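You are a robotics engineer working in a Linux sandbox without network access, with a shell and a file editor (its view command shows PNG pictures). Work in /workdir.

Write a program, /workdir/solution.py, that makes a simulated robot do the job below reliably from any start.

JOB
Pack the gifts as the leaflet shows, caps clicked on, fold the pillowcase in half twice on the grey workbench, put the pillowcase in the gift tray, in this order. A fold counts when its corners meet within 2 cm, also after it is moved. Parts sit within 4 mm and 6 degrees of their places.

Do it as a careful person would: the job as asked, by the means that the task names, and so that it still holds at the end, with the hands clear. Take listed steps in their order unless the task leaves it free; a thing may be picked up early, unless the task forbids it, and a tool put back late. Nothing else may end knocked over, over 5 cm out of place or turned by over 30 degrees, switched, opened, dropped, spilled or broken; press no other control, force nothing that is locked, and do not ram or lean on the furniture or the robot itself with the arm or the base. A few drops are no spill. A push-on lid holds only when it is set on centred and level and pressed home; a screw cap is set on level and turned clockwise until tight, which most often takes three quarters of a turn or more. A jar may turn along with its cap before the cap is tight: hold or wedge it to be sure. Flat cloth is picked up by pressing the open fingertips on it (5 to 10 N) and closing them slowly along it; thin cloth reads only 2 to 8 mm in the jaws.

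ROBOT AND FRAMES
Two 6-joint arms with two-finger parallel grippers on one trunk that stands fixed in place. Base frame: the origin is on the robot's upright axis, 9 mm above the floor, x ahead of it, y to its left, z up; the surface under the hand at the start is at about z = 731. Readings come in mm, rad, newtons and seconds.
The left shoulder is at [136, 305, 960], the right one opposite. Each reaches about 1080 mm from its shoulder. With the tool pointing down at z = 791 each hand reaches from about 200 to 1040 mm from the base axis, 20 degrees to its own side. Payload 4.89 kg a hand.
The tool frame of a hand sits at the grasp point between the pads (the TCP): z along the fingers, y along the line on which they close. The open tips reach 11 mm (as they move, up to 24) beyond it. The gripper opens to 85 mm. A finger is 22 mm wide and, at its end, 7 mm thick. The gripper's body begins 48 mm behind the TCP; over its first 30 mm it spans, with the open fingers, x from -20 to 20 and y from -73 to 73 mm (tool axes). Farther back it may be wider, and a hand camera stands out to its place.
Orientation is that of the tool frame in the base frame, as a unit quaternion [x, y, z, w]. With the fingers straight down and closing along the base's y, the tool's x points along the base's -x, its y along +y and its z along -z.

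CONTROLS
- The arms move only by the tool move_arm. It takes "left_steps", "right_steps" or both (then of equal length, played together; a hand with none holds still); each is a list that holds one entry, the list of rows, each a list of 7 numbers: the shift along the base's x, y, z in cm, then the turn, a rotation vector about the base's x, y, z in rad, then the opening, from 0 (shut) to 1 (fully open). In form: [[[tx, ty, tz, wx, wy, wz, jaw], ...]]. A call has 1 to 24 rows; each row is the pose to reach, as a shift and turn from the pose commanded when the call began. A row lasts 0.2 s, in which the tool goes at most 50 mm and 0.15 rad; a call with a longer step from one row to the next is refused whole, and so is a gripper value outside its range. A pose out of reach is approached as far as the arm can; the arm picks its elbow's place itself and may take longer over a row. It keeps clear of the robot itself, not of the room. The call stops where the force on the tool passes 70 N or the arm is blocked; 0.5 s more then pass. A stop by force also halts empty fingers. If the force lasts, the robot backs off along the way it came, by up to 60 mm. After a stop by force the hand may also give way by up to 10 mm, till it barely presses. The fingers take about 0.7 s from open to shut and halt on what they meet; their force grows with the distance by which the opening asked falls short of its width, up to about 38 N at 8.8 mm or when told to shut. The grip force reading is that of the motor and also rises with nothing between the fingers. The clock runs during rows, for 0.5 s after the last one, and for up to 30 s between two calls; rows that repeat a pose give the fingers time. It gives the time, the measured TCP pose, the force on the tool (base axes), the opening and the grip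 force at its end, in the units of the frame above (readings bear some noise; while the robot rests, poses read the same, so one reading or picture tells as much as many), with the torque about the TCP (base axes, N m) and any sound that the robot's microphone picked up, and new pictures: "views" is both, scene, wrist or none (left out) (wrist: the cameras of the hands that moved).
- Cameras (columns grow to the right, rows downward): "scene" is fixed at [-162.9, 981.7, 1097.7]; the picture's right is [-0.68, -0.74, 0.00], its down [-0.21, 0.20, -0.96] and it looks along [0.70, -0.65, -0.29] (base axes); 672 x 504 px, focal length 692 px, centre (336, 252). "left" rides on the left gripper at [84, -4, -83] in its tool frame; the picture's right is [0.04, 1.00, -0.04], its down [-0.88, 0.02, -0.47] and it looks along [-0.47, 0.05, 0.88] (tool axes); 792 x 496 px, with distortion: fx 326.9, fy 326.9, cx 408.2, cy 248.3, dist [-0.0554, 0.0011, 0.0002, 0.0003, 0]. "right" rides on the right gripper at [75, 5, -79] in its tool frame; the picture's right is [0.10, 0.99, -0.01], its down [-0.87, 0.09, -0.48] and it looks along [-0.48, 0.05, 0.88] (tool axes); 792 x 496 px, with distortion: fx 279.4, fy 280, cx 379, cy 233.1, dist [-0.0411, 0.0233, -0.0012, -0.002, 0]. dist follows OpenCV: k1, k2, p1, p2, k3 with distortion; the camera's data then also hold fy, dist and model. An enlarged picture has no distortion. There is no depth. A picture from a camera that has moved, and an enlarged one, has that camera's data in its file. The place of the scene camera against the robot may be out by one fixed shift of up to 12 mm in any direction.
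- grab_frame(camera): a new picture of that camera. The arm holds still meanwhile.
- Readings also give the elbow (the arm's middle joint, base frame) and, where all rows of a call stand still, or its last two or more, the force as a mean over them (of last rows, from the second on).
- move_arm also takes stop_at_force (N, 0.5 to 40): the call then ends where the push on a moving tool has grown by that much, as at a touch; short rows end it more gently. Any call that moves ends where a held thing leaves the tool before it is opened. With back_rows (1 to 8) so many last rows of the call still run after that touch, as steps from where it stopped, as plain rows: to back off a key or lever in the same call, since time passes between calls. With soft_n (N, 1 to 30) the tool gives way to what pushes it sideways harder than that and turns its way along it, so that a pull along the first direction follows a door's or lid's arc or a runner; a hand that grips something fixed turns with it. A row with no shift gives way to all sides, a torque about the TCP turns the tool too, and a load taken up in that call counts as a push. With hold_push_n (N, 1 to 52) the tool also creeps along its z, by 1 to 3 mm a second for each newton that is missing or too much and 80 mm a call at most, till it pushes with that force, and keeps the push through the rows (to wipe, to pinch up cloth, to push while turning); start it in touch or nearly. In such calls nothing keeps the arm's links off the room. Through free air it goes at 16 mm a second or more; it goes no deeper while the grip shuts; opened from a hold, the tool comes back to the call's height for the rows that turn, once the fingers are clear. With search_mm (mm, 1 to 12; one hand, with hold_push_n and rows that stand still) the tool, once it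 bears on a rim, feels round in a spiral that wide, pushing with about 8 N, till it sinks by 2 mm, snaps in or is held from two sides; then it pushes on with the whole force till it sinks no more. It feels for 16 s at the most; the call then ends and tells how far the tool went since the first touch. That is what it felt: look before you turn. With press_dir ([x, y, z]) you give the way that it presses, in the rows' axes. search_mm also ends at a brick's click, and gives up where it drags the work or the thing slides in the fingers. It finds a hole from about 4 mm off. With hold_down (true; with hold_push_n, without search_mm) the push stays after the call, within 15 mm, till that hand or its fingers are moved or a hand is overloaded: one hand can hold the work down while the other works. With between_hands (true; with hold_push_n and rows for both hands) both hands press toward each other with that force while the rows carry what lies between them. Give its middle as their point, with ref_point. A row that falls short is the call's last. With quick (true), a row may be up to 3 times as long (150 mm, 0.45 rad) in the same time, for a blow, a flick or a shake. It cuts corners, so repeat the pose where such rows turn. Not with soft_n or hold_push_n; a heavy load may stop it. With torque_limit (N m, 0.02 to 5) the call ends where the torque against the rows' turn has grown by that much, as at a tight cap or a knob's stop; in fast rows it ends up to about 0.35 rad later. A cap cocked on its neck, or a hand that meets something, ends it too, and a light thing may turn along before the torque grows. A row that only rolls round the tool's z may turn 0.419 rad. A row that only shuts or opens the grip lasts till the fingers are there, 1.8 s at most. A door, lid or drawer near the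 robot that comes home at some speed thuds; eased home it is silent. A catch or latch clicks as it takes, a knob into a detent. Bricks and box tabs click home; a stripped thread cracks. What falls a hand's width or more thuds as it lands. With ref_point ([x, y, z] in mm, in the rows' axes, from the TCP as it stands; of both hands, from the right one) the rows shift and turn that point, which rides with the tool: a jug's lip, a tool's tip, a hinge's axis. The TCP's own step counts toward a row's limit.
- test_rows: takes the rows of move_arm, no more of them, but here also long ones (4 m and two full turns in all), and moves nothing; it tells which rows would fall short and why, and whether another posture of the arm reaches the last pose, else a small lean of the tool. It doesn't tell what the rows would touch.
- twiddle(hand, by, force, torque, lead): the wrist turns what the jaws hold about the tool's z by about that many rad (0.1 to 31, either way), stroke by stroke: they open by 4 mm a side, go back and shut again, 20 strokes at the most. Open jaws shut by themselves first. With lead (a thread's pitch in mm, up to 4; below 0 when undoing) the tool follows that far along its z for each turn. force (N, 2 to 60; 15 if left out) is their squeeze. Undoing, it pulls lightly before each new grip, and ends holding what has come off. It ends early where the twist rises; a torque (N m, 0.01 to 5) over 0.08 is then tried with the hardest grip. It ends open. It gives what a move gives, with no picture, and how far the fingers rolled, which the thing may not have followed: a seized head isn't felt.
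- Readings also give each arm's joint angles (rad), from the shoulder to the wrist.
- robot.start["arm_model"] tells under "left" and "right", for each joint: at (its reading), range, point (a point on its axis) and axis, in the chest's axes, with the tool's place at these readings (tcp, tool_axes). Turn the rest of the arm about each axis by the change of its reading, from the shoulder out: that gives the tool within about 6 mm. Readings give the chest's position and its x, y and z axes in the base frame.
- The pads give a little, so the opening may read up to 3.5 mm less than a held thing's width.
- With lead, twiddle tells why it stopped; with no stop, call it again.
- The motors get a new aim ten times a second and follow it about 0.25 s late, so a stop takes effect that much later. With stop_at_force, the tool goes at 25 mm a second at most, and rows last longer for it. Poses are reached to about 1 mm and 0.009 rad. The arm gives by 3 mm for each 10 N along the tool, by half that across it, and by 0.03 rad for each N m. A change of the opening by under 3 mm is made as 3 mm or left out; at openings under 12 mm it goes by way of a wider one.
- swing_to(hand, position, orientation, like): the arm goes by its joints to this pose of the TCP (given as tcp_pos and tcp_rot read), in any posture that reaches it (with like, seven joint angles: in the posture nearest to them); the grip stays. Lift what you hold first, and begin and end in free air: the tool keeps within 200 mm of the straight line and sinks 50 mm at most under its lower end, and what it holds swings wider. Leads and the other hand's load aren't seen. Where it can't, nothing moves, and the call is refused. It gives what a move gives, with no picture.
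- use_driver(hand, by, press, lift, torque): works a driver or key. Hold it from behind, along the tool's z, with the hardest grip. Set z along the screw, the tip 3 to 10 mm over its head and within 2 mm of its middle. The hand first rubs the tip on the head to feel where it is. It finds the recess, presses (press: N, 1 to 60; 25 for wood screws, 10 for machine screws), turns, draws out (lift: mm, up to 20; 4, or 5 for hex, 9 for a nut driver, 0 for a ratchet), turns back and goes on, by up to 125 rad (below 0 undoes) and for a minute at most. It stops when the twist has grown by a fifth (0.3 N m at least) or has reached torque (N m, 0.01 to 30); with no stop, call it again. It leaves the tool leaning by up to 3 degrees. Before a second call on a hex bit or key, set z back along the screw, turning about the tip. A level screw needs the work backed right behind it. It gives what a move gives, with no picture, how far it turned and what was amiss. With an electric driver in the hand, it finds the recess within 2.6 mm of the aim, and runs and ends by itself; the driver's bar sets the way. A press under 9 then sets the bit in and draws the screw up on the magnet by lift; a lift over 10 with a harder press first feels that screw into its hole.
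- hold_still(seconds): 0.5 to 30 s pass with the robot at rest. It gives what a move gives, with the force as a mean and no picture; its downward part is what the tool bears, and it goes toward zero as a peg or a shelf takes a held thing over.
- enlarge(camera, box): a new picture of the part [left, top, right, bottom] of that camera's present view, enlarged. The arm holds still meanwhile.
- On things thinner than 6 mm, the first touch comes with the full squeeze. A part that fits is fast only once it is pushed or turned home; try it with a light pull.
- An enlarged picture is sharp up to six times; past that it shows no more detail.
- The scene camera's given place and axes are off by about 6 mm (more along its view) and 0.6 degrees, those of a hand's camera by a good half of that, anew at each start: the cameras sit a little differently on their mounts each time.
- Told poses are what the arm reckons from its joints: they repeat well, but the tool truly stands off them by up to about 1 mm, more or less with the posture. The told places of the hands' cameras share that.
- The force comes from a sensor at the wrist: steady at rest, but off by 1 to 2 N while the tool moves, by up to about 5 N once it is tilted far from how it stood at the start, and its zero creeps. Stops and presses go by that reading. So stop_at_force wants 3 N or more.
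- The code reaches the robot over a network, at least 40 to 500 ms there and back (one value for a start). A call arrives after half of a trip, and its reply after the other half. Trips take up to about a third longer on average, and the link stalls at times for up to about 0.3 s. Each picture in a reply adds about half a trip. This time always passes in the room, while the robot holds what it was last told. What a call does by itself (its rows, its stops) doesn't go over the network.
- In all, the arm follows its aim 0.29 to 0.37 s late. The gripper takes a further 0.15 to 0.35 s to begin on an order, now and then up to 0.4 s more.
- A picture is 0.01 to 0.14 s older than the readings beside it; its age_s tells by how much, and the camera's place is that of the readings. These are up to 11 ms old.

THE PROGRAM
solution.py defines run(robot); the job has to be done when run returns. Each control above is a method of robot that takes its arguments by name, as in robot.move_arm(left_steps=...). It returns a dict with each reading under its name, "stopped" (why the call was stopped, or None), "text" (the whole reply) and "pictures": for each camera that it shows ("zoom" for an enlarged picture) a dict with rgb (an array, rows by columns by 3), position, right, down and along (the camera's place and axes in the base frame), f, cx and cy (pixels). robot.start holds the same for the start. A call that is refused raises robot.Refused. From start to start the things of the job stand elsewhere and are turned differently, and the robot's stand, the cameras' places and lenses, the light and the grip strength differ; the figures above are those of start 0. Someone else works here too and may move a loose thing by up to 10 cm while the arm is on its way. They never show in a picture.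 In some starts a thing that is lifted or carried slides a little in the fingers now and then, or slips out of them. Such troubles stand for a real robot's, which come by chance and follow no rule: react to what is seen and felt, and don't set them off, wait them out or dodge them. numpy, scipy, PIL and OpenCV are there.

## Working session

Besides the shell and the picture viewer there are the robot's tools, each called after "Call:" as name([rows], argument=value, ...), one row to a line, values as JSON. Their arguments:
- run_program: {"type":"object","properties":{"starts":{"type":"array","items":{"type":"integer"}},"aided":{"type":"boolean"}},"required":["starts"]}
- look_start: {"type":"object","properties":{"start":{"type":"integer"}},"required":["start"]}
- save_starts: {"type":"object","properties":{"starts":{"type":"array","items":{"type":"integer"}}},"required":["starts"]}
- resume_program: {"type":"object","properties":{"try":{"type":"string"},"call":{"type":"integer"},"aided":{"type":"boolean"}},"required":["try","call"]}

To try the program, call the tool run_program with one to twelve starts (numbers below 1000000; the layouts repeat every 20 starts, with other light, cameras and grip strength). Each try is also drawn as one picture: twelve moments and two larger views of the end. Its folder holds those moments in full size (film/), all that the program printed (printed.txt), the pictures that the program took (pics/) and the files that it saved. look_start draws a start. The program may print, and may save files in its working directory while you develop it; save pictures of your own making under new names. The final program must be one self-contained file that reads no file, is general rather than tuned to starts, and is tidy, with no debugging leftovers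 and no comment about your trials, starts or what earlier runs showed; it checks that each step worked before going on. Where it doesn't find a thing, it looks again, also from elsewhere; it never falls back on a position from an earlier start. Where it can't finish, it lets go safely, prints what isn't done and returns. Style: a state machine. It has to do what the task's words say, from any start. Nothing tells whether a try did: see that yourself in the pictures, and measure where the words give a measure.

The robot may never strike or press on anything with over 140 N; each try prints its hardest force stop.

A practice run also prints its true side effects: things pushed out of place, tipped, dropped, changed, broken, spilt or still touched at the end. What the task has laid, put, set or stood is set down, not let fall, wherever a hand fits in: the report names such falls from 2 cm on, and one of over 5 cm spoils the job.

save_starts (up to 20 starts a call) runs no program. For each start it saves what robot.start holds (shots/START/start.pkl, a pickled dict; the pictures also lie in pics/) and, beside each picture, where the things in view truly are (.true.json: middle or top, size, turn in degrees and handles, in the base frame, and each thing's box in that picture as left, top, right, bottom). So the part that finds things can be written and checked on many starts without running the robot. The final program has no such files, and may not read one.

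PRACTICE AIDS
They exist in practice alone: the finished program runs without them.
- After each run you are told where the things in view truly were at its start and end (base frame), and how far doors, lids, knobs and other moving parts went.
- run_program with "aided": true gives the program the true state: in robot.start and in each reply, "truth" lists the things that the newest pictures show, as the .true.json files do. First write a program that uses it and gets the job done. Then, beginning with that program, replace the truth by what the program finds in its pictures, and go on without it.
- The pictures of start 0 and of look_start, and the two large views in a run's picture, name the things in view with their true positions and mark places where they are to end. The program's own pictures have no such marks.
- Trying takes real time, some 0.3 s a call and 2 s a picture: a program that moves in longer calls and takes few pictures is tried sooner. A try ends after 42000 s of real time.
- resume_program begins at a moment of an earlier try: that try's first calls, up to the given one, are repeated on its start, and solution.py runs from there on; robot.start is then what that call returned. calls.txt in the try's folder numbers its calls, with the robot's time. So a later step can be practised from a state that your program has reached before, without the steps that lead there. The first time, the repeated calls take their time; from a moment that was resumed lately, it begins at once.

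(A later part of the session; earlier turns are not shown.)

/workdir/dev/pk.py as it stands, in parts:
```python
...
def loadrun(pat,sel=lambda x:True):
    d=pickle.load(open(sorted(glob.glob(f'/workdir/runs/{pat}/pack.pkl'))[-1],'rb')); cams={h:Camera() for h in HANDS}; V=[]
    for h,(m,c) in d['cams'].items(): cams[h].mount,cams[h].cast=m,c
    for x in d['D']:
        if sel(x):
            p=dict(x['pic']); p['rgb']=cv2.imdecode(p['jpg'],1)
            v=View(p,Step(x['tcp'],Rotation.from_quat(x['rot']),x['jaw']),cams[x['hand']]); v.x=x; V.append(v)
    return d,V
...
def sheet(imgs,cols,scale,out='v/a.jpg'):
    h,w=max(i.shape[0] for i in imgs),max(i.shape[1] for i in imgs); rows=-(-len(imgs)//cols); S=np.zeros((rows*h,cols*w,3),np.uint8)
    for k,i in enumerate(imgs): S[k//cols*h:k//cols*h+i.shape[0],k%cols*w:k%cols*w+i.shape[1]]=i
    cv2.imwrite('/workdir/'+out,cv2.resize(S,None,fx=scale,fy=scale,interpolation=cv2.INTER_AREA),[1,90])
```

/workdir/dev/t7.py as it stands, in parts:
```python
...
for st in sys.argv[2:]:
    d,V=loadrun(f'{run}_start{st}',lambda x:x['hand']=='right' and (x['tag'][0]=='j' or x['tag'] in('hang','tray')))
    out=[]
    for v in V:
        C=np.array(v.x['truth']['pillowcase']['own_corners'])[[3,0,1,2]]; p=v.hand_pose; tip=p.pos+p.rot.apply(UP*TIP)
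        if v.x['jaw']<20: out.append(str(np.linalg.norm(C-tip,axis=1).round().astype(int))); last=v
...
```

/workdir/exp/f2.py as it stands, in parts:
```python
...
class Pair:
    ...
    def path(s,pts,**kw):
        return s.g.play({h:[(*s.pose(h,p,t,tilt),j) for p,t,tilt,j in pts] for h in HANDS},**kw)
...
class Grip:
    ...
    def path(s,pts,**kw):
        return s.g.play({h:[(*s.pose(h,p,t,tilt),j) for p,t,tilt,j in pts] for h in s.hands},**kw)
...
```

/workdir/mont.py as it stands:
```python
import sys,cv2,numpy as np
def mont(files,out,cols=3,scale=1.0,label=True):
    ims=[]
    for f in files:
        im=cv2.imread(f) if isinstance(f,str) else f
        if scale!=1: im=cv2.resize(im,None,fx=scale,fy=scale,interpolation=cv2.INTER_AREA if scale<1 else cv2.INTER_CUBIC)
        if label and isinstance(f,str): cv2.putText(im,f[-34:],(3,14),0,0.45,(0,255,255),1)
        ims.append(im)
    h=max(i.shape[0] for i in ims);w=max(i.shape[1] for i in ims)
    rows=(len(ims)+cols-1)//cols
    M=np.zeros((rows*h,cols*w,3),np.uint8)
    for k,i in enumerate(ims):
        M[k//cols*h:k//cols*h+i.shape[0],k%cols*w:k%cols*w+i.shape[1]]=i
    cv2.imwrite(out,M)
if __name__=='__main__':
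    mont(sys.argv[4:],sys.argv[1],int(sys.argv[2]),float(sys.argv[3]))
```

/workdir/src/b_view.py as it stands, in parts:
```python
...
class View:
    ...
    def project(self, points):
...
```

```bash
cd /workdir && cat > dev/t8.py <<'E'
import sys; sys.path.insert(0,'dev')
from pk import *
run=sys.argv[1]; I=[]
for st in sys.argv[2:]:
    d,V=loadrun(f'{run}_start{st}',lambda x:x['tag'][0]=='j' and x['jaw']>20 or x['tag']=='strip')
    for v in V[:3]:
        T=v.x['truth']['pillowcase']; c=np.clip(v.project(np.array(T['centre'])).astype(int),(200,140),(591,355)); im=v.rgb[c[1]-140:c[1]+140,c[0]-200:c[0]+200,::-1].astype(np.float32)
        lo,hi=np.percentile(im,[2,99.5]); im=cv2.resize((np.clip((im-lo)/(hi-lo),0,1)**2*255).astype(np.uint8),None,fx=1.25,fy=1.25,interpolation=cv2.INTER_CUBIC)
        cv2.putText(im,f"{st} {v.x['tag']} {v.x['hand']}",(10,25),0,.8,(0,255,0),2); I.append(im)
sheet(I,3,1)
E
python3 dev/t8.py 046 13 0 1
```

```text
(no output)
```

View /workdir/v/a.jpg

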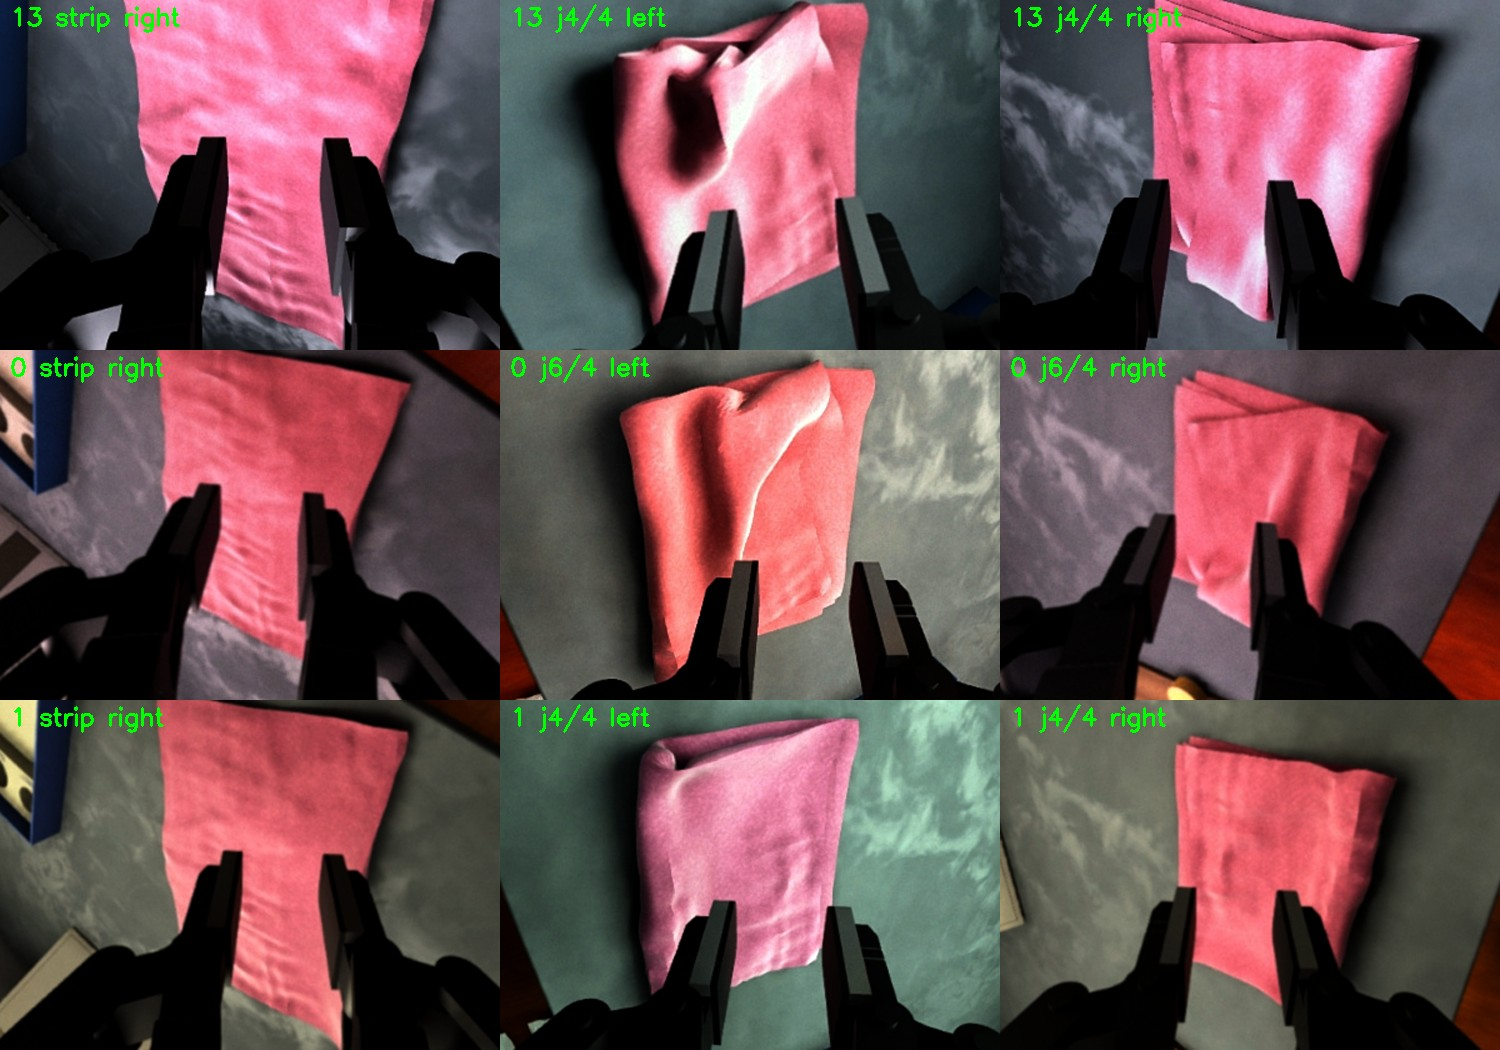

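```bash
cd /workdir && cat build.sh && wc -l src/* && cat src/a_core.py src/b_view.py
```

```text
#!/bin/bash
# usage: build.sh harness...
cd /workdir; rm -rf /tmp/ticket; mkdir -p /tmp/ticket; chmod 777 /tmp/ticket; fs=""; for h in "$@"; do fs="$fs dev/$h.py"; done
cat src/[a-z]_*.py $fs > solution.py; python3 -m pyflakes solution.py 2>/dev/null | grep -v "unable to detect" | head; python3 -c "import ast;ast.parse(open('solution.py').read())"
  281 src/a_core.py
  297 src/b_view.py
  388 src/c_find.py
  111 src/c_sheet.py
  187 src/d_grip.py
  157 src/e_cloth.py
  310 src/f_pack.py
  177 src/g_job.py
 1908 total
"""Packs a gift tray, folds a pillowcase twice and lays it in the tray.

Lengths are in mm, angles in rad and forces in N; places are in the robot's base frame.
"""
import itertools
from collections import Counter, namedtuple
from contextlib import suppress
from enum import Enum, auto
from functools import cached_property

import cv2
import numpy as np
from scipy import ndimage
from scipy.optimize import least_squares
from scipy.spatial import cKDTree
from scipy.spatial.transform import Rotation

HANDS = ("left", "right")
UP = np.array([0.0, 0.0, 1.0])
FULL_OPEN = 85.0
TIP = 24.0                  # how far the shut fingertips reach beyond the TCP
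ROW_SHIFT, ROW_TURN, CALL_ROWS = 46.0, 0.14, 24


class Trouble(Exception):
    """A step did not work."""


class Slipped(Trouble):
    """What was held has left the fingers."""


# ---------------------------------------------------------------- geometry

def unit(v):
    return np.asarray(v, float) / np.linalg.norm(v)


def heading(angle):
    """The level unit vector at this angle from the base's x axis."""
    return np.array([np.cos(angle), np.sin(angle), 0.0])


def bearing(v):
    return float(np.arctan2(v[1], v[0]))


def wrap(angle):
    return (angle + np.pi) % (2 * np.pi) - np.pi


def at_height(point, z):
    return np.array([point[0], point[1], z], float)


def level_distance(a, b):
    return float(np.hypot(a[0] - b[0], a[1] - b[1]))


def pointing_down(yaw, pitch=0.0):
    """Fingers down, the hand camera looking along `yaw`; `pitch` swings the fingertips that way."""
    return Rotation.from_euler("ZY", [yaw, np.pi - pitch])


def tip_reach(opening):
    """How far the fingertips reach beyond the TCP at this opening."""
    link = 57.15
    return TIP - link + np.sqrt(link ** 2 - (opening / 2 - 6) ** 2)


def capsule_gap(first, second):
    """The least distance between two sets of capsules, each (starts, ends, radii)."""
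    (a0, a1, ra), (b0, b1, rb) = first, second
    points = (a0[:, None] + np.linspace(0, 1, 12)[:, None] * (a1 - a0)[:, None])[:, :, None]
    along = b1 - b0
    share = np.clip(((points - b0) * along).sum(-1) / np.maximum((along ** 2).sum(-1), 1e-9), 0, 1)
    distance = np.linalg.norm(points - b0 - share[..., None] * along, axis=-1)
    return float((distance.min(1) - ra[:, None] - rb).min())


def capsules(items):
    return tuple(np.array(column, float) for column in zip(*items))


# ---------------------------------------------------------------- arms

Posture = namedtuple("Posture", "spare roll links")
Step = namedtuple("Step", "pos rot jaw")
TOOL = Step(np.zeros(3), Rotation.identity(), 0.0)
NEAREST_WRIST = 277.0           # how near a wrist can come to the axis of its arm's base
SHELF_CORNER = (168.0, 814.0)   # the front and the top of the shelf that carries the arms


class Arm:
    """Elbow-up inverse kinematics, to tell beforehand what can be reached and how near the arms come."""

    def __init__(self, model, chest):
        points, axes = np.array(model["point"]) + chest, np.array(model["axis"])
        normal = axes[1]

        def in_plane(v):
            return np.linalg.norm(v - (v @ normal) * normal)

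        self.base = points[0]
        self.offsets = [(points[k] - points[0]) @ normal for k in (1, 3, 5)]
        self.upper, self.fore = in_plane(points[3] - points[1]), in_plane(points[4] - points[3])
        self.wrist = abs((points[6] - points[5]) @ axes[5])
        self.hand = abs((np.array(model["tcp"]) + chest - points[5]) @ axes[6])
        self.roll_limit = model["range"][6][1]

    def posture(self, pos, rot):
        """The posture for a TCP pose, with the reach that it leaves spare; None if there is none."""
        x, y, z = rot.as_matrix().T
        wrist = pos - self.hand * z
        radius = level_distance(wrist, self.base)
        if radius < abs(self.offsets[2]) + 60:
            return None
        swing = bearing(wrist - self.base) - np.arcsin(self.offsets[2] / radius)
        out, normal = heading(swing), heading(swing + np.pi / 2)
        if abs(z @ normal) > 0.96:
            return None
        last = unit(np.cross(z, normal))
        knuckle = wrist - self.wrist * last
        far, high = (knuckle - self.base) @ out, (knuckle - self.base)[2]
        span = np.hypot(far, high)
        roll = np.arctan2(np.cross(-last, x) @ z, -last @ x)
        spare = min(self.upper + self.fore - span, radius - NEAREST_WRIST, far - 130, 300 * (self.roll_limit - abs(roll)))
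        if spare < 0:
            return None
        rise = np.arctan2(high, far) + np.arccos((span ** 2 + self.upper ** 2 - self.fore ** 2) / (2 * span * self.upper))
        elbow = self.base + self.upper * (np.cos(rise) * out + np.sin(rise) * UP)
        upper, fore, tool = (offset * normal for offset in self.offsets)
        side = unit(tool)
        links = [(self.base + upper, elbow + upper, 62), (elbow + upper + side * 10, elbow + fore, 62),
                 (elbow + fore, knuckle - tool + fore, 45), (knuckle - tool + fore - side * 15, knuckle + side * 15, 45),
                 (knuckle, wrist, 42), (wrist - z * 15, wrist + z * 150, 42),
                 (pos - z * 55 - y * 45, pos - z * 55 + y * 45, 25), (pos - z * 110 + x * 30, pos - z * 90 + x * 88, 25)]
        starts, ends, radii = links = capsules(links)
        over_shelf = np.maximum(np.stack([starts, ends])[:, 3:, ::2] - SHELF_CORNER, 0)
        spare = min(spare, 3 * (np.linalg.norm(over_shelf, axis=-1) - radii[3:]).min())
        return Posture(spare, roll, links) if spare > 0 else None


def between(start, end, count):
    """`count` even steps from one pose to another, all with the opening of the latter."""
    turn = (end.rot * start.rot.inv()).as_rotvec()
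    return [Step(start.pos + (end.pos - start.pos) * s, Rotation.from_rotvec(turn * s) * start.rot, end.jaw)
            for s in np.arange(1, count + 1) / count]


class Rig:
    """The robot's controls, in terms of absolute poses."""

    def __init__(self, robot):
        self.robot = robot
        self.reading = robot.start
        chest = np.array(robot.start["chest position"])
        self.arms = {hand: Arm(robot.start["arm_model"][hand], chest) for hand in HANDS}
        self.aim = {hand: self.measured(hand)._replace(jaw=min(self.opening(hand), FULL_OPEN)) for hand in HANDS}
        self.unsure = set()         # hands whose commanded pose has been moved by a touch
        self.sounds = []

    def measured(self, hand):
        return Step(np.array(self.reading[hand + "_tcp_pos"]), Rotation.from_quat(self.reading[hand + "_tcp_rot"]),
                    self.opening(hand))

    def opening(self, hand):
        return self.reading[hand + "_opening"]

    def force(self, hand):
        return np.array(self.reading[hand + "_contact_force"])

    def spare_reach(self, hand, pose):
        posture = self.arms[hand].posture(pose.pos, pose.rot)
        return posture.spare if posture else -100.0

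    def arm_gap(self, poses):
        postures = [self.arms[hand].posture(pose.pos, pose.rot) for hand, pose in poses.items()]
        return capsule_gap(*(posture.links for posture in postures)) if len(postures) == 2 and all(postures) else np.inf

    def margin(self, poses, gap=5.0):
        """The least of the spare reach at these poses and of what the arms have to spare beyond a gap between them."""
        return min(*(self.spare_reach(hand, pose) for hand, pose in poses.items()), self.arm_gap(poses) - gap)

    def rows(self, paths, stride):
        """Splits the waypoints of the hands into rows that are played together."""
        rows = {hand: [] for hand in paths}
        last = {hand: self.aim[hand] for hand in paths}
        for goals in zip(*paths.values()):
            goals = dict(zip(paths, goals))
            count = max(max(np.linalg.norm(goal.pos - last[hand].pos) / stride,
                            (goal.rot * last[hand].rot.inv()).magnitude() / ROW_TURN) for hand, goal in goals.items())
            for hand in paths:
                rows[hand] += between(last[hand], goals[hand], max(1, int(np.ceil(count - 0.03))))
            last = goals
        return rows

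    def play(self, paths, stride=ROW_SHIFT, **options):
        """Moves the hands through their waypoints; tells whether a touch that was asked for ended the move."""
        feeling = "stop_at_force" in options or "search_mm" in options
        rows_left = np.inf
        while all(paths.values()):
            rows = self.rows(paths, stride)
            rows_left, rows_before = max(map(len, rows.values())), rows_left
            if rows_left >= rows_before:
                raise Trouble("the arm does not get any farther")
            part = {hand: steps[:CALL_ROWS] for hand, steps in rows.items()}
            paths = {hand: steps[CALL_ROWS:] for hand, steps in rows.items()}
            arguments = {hand + "_steps": [[self.row(hand, step) for step in steps]] for hand, steps in part.items()}
            try:
                self.reading = self.robot.move_arm(**arguments, **options)
            except self.robot.Refused as refusal:
                raise Trouble(f"a move was refused ({refusal})") from refusal
            stopped = self.reading["stopped"]
            self.sounds.append(str(self.reading.get("heard")))
            for hand, steps in part.items():
                self.note_aim(hand, steps[-1], bool(stopped) or "hold_push_n" in options or "soft_n" in options)
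            if stopped and "left the tool" in stopped:
                raise Slipped("what was held slipped out of the fingers")
            if stopped and ("blocked" in stopped or not feeling):
                raise Trouble(stopped)
            if stopped:
                return True
        return False

    def row(self, hand, step):
        start = self.aim[hand]
        return [*((step.pos - start.pos) / 10).tolist(), *(step.rot * start.rot.inv()).as_rotvec().tolist(),
                float(np.clip(step.jaw / FULL_OPEN, 0, 1))]

    def note_aim(self, hand, step, touched):
        """After a touch the commanded pose is only known again once the hand has moved off freely."""
        measured = self.measured(hand)._replace(jaw=step.jaw)
        adrift = touched or hand in self.unsure or np.linalg.norm(measured.pos - step.pos) > 3
        if touched:
            self.unsure.add(hand)
        elif np.linalg.norm(measured.pos - self.aim[hand].pos) > 10:
            self.unsure.discard(hand)
        self.aim[hand] = measured if adrift else step

    def move(self, hand, pos=None, rot=None, jaw=None, **options):
        """A straight move of one hand; what is left out stays as it is."""
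        goal = Step(*(now if new is None else new for now, new in zip(self.aim[hand], (pos, rot, jaw))))
        return self.play({hand: [goal]}, **options)

    def shift(self, hands, by, jaw=None, **options):
        paths = {hand: [Step(self.aim[hand].pos + by, self.aim[hand].rot, self.aim[hand].jaw if jaw is None else jaw)]
                 for hand in hands}
        return self.play(paths, **options)

    def sweep(self, hand, start, goal, count=8):
        """Waypoints from one pose to another that turn the way round that the wrist's range allows."""
        def yaw_and_lean(rot):
            z = rot.apply(UP)
            lean = np.cross(-UP, z)
            lean *= np.arccos(np.clip(-z[2], -1, 1)) / max(np.linalg.norm(lean), 1e-9)
            return bearing((Rotation.from_rotvec(-lean) * rot).apply([-1, 0, 0])), lean

        arm = self.arms[hand]
        (yaw, lean), (end_yaw, end_lean) = yaw_and_lean(start.rot), yaw_and_lean(goal.rot)
        turn = wrap(end_yaw - yaw)
        before, after = arm.posture(start.pos, start.rot), arm.posture(goal.pos, goal.rot)
        if before and after:
            needed = before.roll - after.roll + wrap(bearing(goal.pos - arm.base) - bearing(start.pos - arm.base))
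            turn = needed + wrap(turn - needed)
        return [Step(start.pos + (goal.pos - start.pos) * s,
                     Rotation.from_rotvec(lean + (end_lean - lean) * s) * pointing_down(yaw + turn * s), goal.jaw)
                for s in np.arange(1, count + 1) / count]

    def travel(self, goals, height, stride=ROW_SHIFT):
        """Takes the hands to their goals, crossing over at `height` at least."""
        paths = {}
        for hand, goal in goals.items():
            start = self.aim[hand]
            risen = start._replace(pos=at_height(start.pos, max(start.pos[2], height)))
            above = goal._replace(pos=at_height(goal.pos, max(goal.pos[2], height)))
            paths[hand] = [risen, *self.sweep(hand, risen, above, 4), above, goal, goal]
        for steps in list(zip(*paths.values()))[1:]:
            if self.arm_gap({**self.aim, **dict(zip(paths, steps))}) < min(self.arm_gap(self.aim), 0) - 5:
                raise Trouble("one arm is in the way of the other")
        self.play(paths, stride)


# ---------------------------------------------------------------- pictures

PLAIN_FOCAL = 400.0             # a picture with a longer focal length (in pixels) is an enlarged one


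class Chart:
    """A level grid of points: its columns run along `angle`, its rows to the left of that."""

    def __init__(self, centre, angle, size, cell):
        self.centre, self.angle, self.size, self.cell = np.array(centre, float), angle, size, cell
        self.axes = np.array([heading(angle), heading(angle + np.pi / 2)])
        self.shape = (int(size[1] / cell), int(size[0] / cell))
        self.middle = (np.array(self.shape[::-1]) - 1) / 2

    def raised(self, by):
        return Chart(self.centre + UP * by, self.angle, self.size, self.cell)

    def place(self, cells):
        return self.centre + (np.asarray(cells) - self.middle) * self.cell @ self.axes

    def cells(self, points):
        return (np.asarray(points) - self.centre) @ self.axes.T / self.cell + self.middle

    def points(self):
        return self.place(np.stack(np.meshgrid(np.arange(self.shape[1]), np.arange(self.shape[0])), -1))


def gripper_boxes(opening):
    """Boxes round the fingers and the gripper's body, as corners in the tool frame."""
    inner, tip = opening / 2, tip_reach(opening)
    boxes = [list(itertools.product((-38, 38), (-45, 45), (-100, -72)))]
    for side in (-1, 1):
        boxes.append(list(itertools.product((-14, 14), (side * (inner - 3), side * (inner + 12)), (tip - 42, tip + 3))))
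        boxes.append(list(itertools.product((-17, 17), (side * (inner - 1), side * (inner + 30)), (tip - 38,)))
                     + list(itertools.product((-22, 22), (side * 5, side * (inner + 36)), (-78,))))
    return np.array(boxes, float)


class Camera:
    """What is learnt about a hand's camera: the error (turn, shift) of its told place, and its colour cast."""

    def __init__(self):
        self.mount = np.zeros(6)
        self.cast = np.zeros(3, np.float32)


class View:
    """A picture of a hand's camera."""

    def __init__(self, picture, hand_pose, camera):
        self.rgb = np.ascontiguousarray(picture["rgb"])
        self.smooth = cv2.GaussianBlur(self.rgb.astype(np.float32), (0, 0), 0.8)
        self.picture, self.hand_pose, self.camera = picture, hand_pose, camera
        self.last_layer = (None, None)
        self.told_axes = Rotation.from_matrix([picture["right"], picture["down"], picture["along"]]).as_matrix()
        self.told_position = np.array(picture["position"], float)
        self.focal = np.array([picture["f"], picture.get("fy") or picture["f"]])
        self.centre = np.array([picture["cx"], picture["cy"]])
        self.distortion = np.zeros(5) if picture.get("dist") is None else np.array(picture["dist"], float)
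        self.free = np.full(self.rgb.shape[:2], 255, np.uint8)
        for box in gripper_boxes(hand_pose.jaw):
            self.cover(self.free, hand_pose.pos + hand_pose.rot.apply(box))

    @property
    def axes(self):
        return cv2.Rodrigues(self.camera.mount[:3])[0] @ self.told_axes

    @property
    def position(self):
        return self.told_position + self.camera.mount[3:] @ self.told_axes

    @cached_property
    def reduced(self):
        share = PLAIN_FOCAL / self.focal[0]
        (f, fy), (cx, cy) = self.focal * share, (self.centre + 0.5) * share - 0.5
        rgb = cv2.resize(self.rgb, None, fx=share, fy=share, interpolation=cv2.INTER_AREA)
        return View({**self.picture, "rgb": rgb, "f": f, "fy": fy, "cx": cx, "cy": cy}, self.hand_pose, self.camera)

    @property
    def coarse(self):
        """The same view with no more detail than a plain picture has."""
        return self.reduced if self.focal[0] > PLAIN_FOCAL else self

    def layer(self, colour):
        """A colour measure of the logarithms of red, green and blue, balanced so that the workbench is grey."""
        if self.last_layer[0] is not colour:
            self.last_layer = colour, colour(*cv2.split(np.log(self.smooth + 12) - self.camera.cast))
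        return self.last_layer[1]

    @cached_property
    def edge_field(self):
        """For each pixel the doubled angle of its edge's normal, as a vector that is long where the edge is clear."""
        x, y = (cv2.Sobel(self.smooth, cv2.CV_32F, k, 1 - k, scale=1 / 8) for k in (1, 0))
        xx, yy, xy = (x * x).sum(-1), (y * y).sum(-1), (x * y).sum(-1)
        return cv2.GaussianBlur(np.stack([xx - yy, 2 * xy], -1) / (xx + yy + 25)[..., None], (0, 0), 0.8)

    def project(self, points):
        local = (np.asarray(points) - self.position) @ self.axes.T
        flat = local[..., :2] / np.maximum(local[..., 2:], 1.0)
        x, y = flat[..., 0], flat[..., 1]
        k1, k2, p1, p2, k3 = self.distortion
        square = np.minimum(x * x + y * y, 4.0)
        radial = 1 + square * (k1 + square * (k2 + square * k3))
        bent = np.stack([x * radial + 2 * p1 * x * y + p2 * (square + 2 * x * x),
                         y * radial + 2 * p2 * x * y + p1 * (square + 2 * y * y)], -1)
        return np.clip(bent * self.focal + self.centre, -2e4, 2e4)

    def local_rays(self, pixels):
        bent = (np.asarray(pixels, float).reshape(-1, 1, 2) - self.centre) / self.focal
        flat = cv2.undistortPointsIter(bent, np.eye(3), self.distortion, None, None, (cv2.TERM_CRITERIA_COUNT, 20, 0))
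        rays = np.c_[flat[:, 0], np.ones(len(flat))]
        return rays / np.linalg.norm(rays, axis=1, keepdims=True)

    def on_level(self, pixels, height):
        """Where the rays through these pixels meet a level plane."""
        rays = self.local_rays(pixels) @ self.axes
        return self.position + rays * (height - self.position[2]) / np.minimum(rays[:, 2:], -1e-3)

    def cover(self, mask, points):
        """Blanks what the convex body with these corners hides."""
        cv2.fillConvexPoly(mask, cv2.convexHull(np.round(self.project(points)).astype(np.int32)), 0)

    def sample(self, points, layer=None):
        """The colours (or the values of another layer) at these points, and whether each is in plain view."""
        pixels = self.project(points)
        return lookup(self.rgb if layer is None else layer, pixels), lookup(self.free, pixels) == 255


class Eyes:
    """Takes pictures with the hands' cameras."""

    def __init__(self, rig):
        self.rig = rig
        self.cameras = {hand: Camera() for hand in HANDS}
        self.first = {hand: (self.view(hand, rig.robot.start["pictures"][hand]), rig.measured(hand)) for hand in HANDS}

    def view(self, hand, picture):
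        return View(picture, self.rig.measured(hand), self.cameras[hand])

    def look(self, hand):
        return self.view(hand, self.rig.robot.grab_frame(camera=hand)["pictures"][hand])

    def closeup(self, hand, point, radius):
        """An enlarged picture of what lies within `radius` of a point."""
        (view, then), now = self.first[hand], self.rig.measured(hand)
        point = then.pos + (then.rot * now.rot.inv()).apply(point - now.pos)
        size = np.array(view.free.shape[::-1]) - 1
        half = np.clip(radius * view.focal[0] / max((point - view.position) @ view.axes[2], 1.0), 40, size[1] / 2) * size / size[1]
        centre = np.clip(view.project(point), half, size - half)
        box = np.r_[centre - half, centre + half].round().astype(int).tolist()
        return self.view(hand, self.rig.robot.enlarge(camera=hand, box=box)["pictures"]["zoom"])


def viewpoint(point, yaw, pitch, distance):
    """The pose from which a hand's camera sees a point just clear of the fingers."""
    rot = pointing_down(yaw, pitch)
    return Step(point - rot.apply(np.array([80.0, 0.0, -80.0]) + unit([-0.35, 0.0, 1.0]) * distance), rot, FULL_OPEN)


def lookup(image, pixels):
    """Bilinear samples of an image; zero outside it."""
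    flat = np.asarray(pixels, np.float32).reshape(-1, 2)
    padded = np.resize(flat, (len(flat) // 1024 + 1, 1024, 2))
    values = cv2.remap(image, padded, None, cv2.INTER_LINEAR)
    return values.reshape(-1, *image.shape[2:])[:len(flat)].reshape(*pixels.shape[:-1], *image.shape[2:])


def crossing(origin_a, rays_a, origin_b, rays_b):
    """For pairs of rays: the points where they pass each other, and the angles by which they miss."""
    normal = np.cross(rays_a, rays_b)
    size = np.maximum((normal ** 2).sum(-1, keepdims=True), 1e-12)
    base = origin_b - origin_a
    far_a = (np.cross(base, rays_b) * normal).sum(-1, keepdims=True) / size
    far_b = (np.cross(base, rays_a) * normal).sum(-1, keepdims=True) / size
    miss = (base * normal).sum(-1, keepdims=True) / np.sqrt(size) / np.maximum(np.hypot(far_a, far_b), 1.0)
    return (origin_a + rays_a * far_a + origin_b + rays_b * far_b) / 2, miss[..., 0]


def landmarks(view, chart, strips=4):
    """Rays and descriptors of distinct spots, found in the picture as laid flat on the chart, strip by strip."""
    grey_levels = cv2.cvtColor(view.rgb, cv2.COLOR_RGB2GRAY)
    length, width = chart.size[0], chart.size[1] / strips
    places, looks = [], []
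    for offset in (np.arange(strips) - (strips - 1) / 2) * width:
        strip = Chart(chart.centre + chart.axes[1] * offset, chart.angle, (length, width + 30), 1.3)
        flat, seen = view.sample(strip.points(), grey_levels)
        spots, descriptors = cv2.SIFT_create(500, contrastThreshold=0.015).detectAndCompute(
            cv2.createCLAHE(2.0, (6, 3)).apply(flat), cv2.erode(seen.astype(np.uint8), np.ones((23, 23)), borderValue=0))
        places += [strip.place(spot.pt) for spot in spots]
        looks += list(descriptors) if spots else []
    return (view.local_rays(view.project(places)), np.array(looks)) if len(places) > 1 else (None, None)


def calibrate(views, cameras, chart):
    """Corrects the cameras' mounts till the rays to common landmarks meet."""
    marks = [landmarks(view, chart) for view in views]
    pairs = []
    for (a, (rays_a, looks_a)), (b, (rays_b, looks_b)) in itertools.combinations(zip(views, marks), 2):
        if looks_a is None or looks_b is None or np.linalg.norm(a.position - b.position) < 60:
            continue
        found = np.array([(best.queryIdx, best.trainIdx) for best, second in cv2.BFMatcher().knnMatch(looks_a, looks_b, 2)
                          if best.distance < 0.75 * second.distance], int).reshape(-1, 2)
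        rays_a, rays_b = rays_a[found[:, 0]], rays_b[found[:, 1]]
        points, miss = crossing(a.position, rays_a @ a.axes, b.position, rays_b @ b.axes)
        good = (abs(miss) < 0.03) & (points[:, 2] > -60) & (points[:, 2] < chart.centre[2] + 200)
        pairs.append((a, rays_a[good], b, rays_b[good]))

    def misfit(values):
        for camera, change in zip(cameras, values.reshape(-1, 6)):
            camera.mount = change * np.repeat([0.005, 3.0], 3)
        misses = [crossing(a.position, rays_a @ a.axes, b.position, rays_b @ b.axes)[1] for a, rays_a, b, rays_b in pairs]
        return np.concatenate([miss / 0.001 for miss in misses] + [values])

    values = np.zeros(6 * len(cameras))
    for tolerance in (5.0, 1.0):
        values = least_squares(misfit, values, loss="cauchy", f_scale=tolerance, max_nfev=30).x
    misfit(values)


def balance(views, camera, chart):
    """Takes the commonest colour on the chart for the grey of the workbench."""
    colours = []
    for view in views:
        colour, seen = view.sample(chart.points(), view.smooth)
        colours.append(colour[seen & (colour.max(-1) < 235) & (colour.min(-1) > 50)])
    tints = np.log(np.concatenate(colours) + 12)
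    tints -= tints[:, 1:2]
    cast = np.zeros(3)
    for width in (0.2, 0.12, 0.07, 0.05, 0.05):
        cast = np.average(tints, 0, np.exp(-((tints - cast) ** 2).sum(1) / width ** 2) + 1e-9)
    camera.cast = cast.astype(np.float32)


def edge_normals(view, points, tangents):
    """Where edge points lie in the picture, the normals there, and the pixels per mm."""
    pixels = view.project(points)
    along = view.project(points + tangents * 0.5) - pixels
    normals = along[..., ::-1] * (1, -1) / np.maximum(np.linalg.norm(along, axis=-1, keepdims=True), 1e-9)
    return pixels, normals, view.focal[0] / np.maximum((points - view.position) @ view.axes[2], 1.0)


def nearest_edges(view, points, tangents, reach, colour=None):
    """Searches across predicted edges; gives the pixels found, their normals, pixels per mm, and their clarity (0 to 1).

    With `colour`, only edges count that have more of it to the left of their tangent.
    """
    pixels, normals, zoom = edge_normals(view, points, tangents)
    span = max(reach * np.median(zoom), 2.0)
    offsets = np.arange(-np.ceil(span) - 1.5, np.ceil(span) + 2, 0.5)
    lines = pixels[:, None] + offsets[:, None] * normals[:, None]
    beside = normals[:, None, ::-1] * (1, -1)
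    values = np.mean([lookup(view.layer(colour) if colour else view.smooth, lines + beside * side) for side in (-1, 0, 1)], axis=0)
    slope = (values[:, 4:] - values[:, :-4]) / 2
    slope = np.maximum(slope * 200, 0) if colour else np.linalg.norm(slope, axis=-1)
    left, here, right = slope[:, :-2], slope[:, 1:-1], slope[:, 2:]
    offsets = offsets[3:-3]
    merit = np.sqrt(here) * ((here >= left) & (here >= right)) * np.exp(-(offsets / span) ** 2)
    best = np.arange(len(points)), merit.argmax(1)
    shift = offsets[best[1]] + 0.25 * (left - right)[best] / np.minimum((left - 2 * here + right)[best], -1e-6)
    clarity = np.clip(here[best] / 4 - 0.5, 0, 1) * (merit[best] > 0) * (lookup(view.free, lines[:, [0, -1]]).min(1) == 255)
    return pixels + shift[:, None] * normals, normals, zoom, clarity


def fit_edges(views, outline, values, reaches, spread=np.inf, visible=None, colour=None, slack=1.2):
    """Fits a model to the edges in the pictures; gives its values and the share of its outline that lies on an edge.

    outline(values, eye) gives points and tangents, visible(values, eye, points) which of them can be seen;
    `spread` tells how far each value is expected to lie from its first guess.
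    """
    guess = values = np.array(values, float)
    for reach in (*reaches, None):
        found = []
        for view in views:
            points, tangents = outline(values, view.position)
            used = view.sample(points)[1] & (visible(values, view.position, points) if visible else True)
            if used.any():
                found.append((view, used, *nearest_edges(view, points[used], tangents[used], reach or reaches[-1], colour)))
        if not found:
            return values, 0.0

        def gaps(trial):
            return np.concatenate([((view.project(outline(trial, view.position)[0][used]) - pixels) * normals).sum(-1) / zoom
                                   for view, used, pixels, normals, zoom, _ in found])

        clarity = np.concatenate([item[-1] for item in found])
        gap = gaps(values)
        if reach is None:
            return values, float(np.sum(clarity * np.exp(-(gap / slack) ** 2)) / max(len(gap), 25 * min(len(views), 3)))
        slopes = np.stack([(gaps(values + 1e-3 * change) - gap) / 1e-3 for change in np.eye(len(values))], 1)
        stiffness = np.diag(np.ones(len(values)) / np.square(spread) + 1e-6)
        step = np.zeros(len(values))
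        for tolerance in reach * np.array([1, 0.5, 0.3, 0.25]):
            weighted = slopes.T * clarity / (1 + ((gap + slopes @ step) / tolerance) ** 2)
            step = np.linalg.solve(weighted @ slopes + stiffness, stiffness @ (guess - values) - weighted @ gap)
        values = values + step
```

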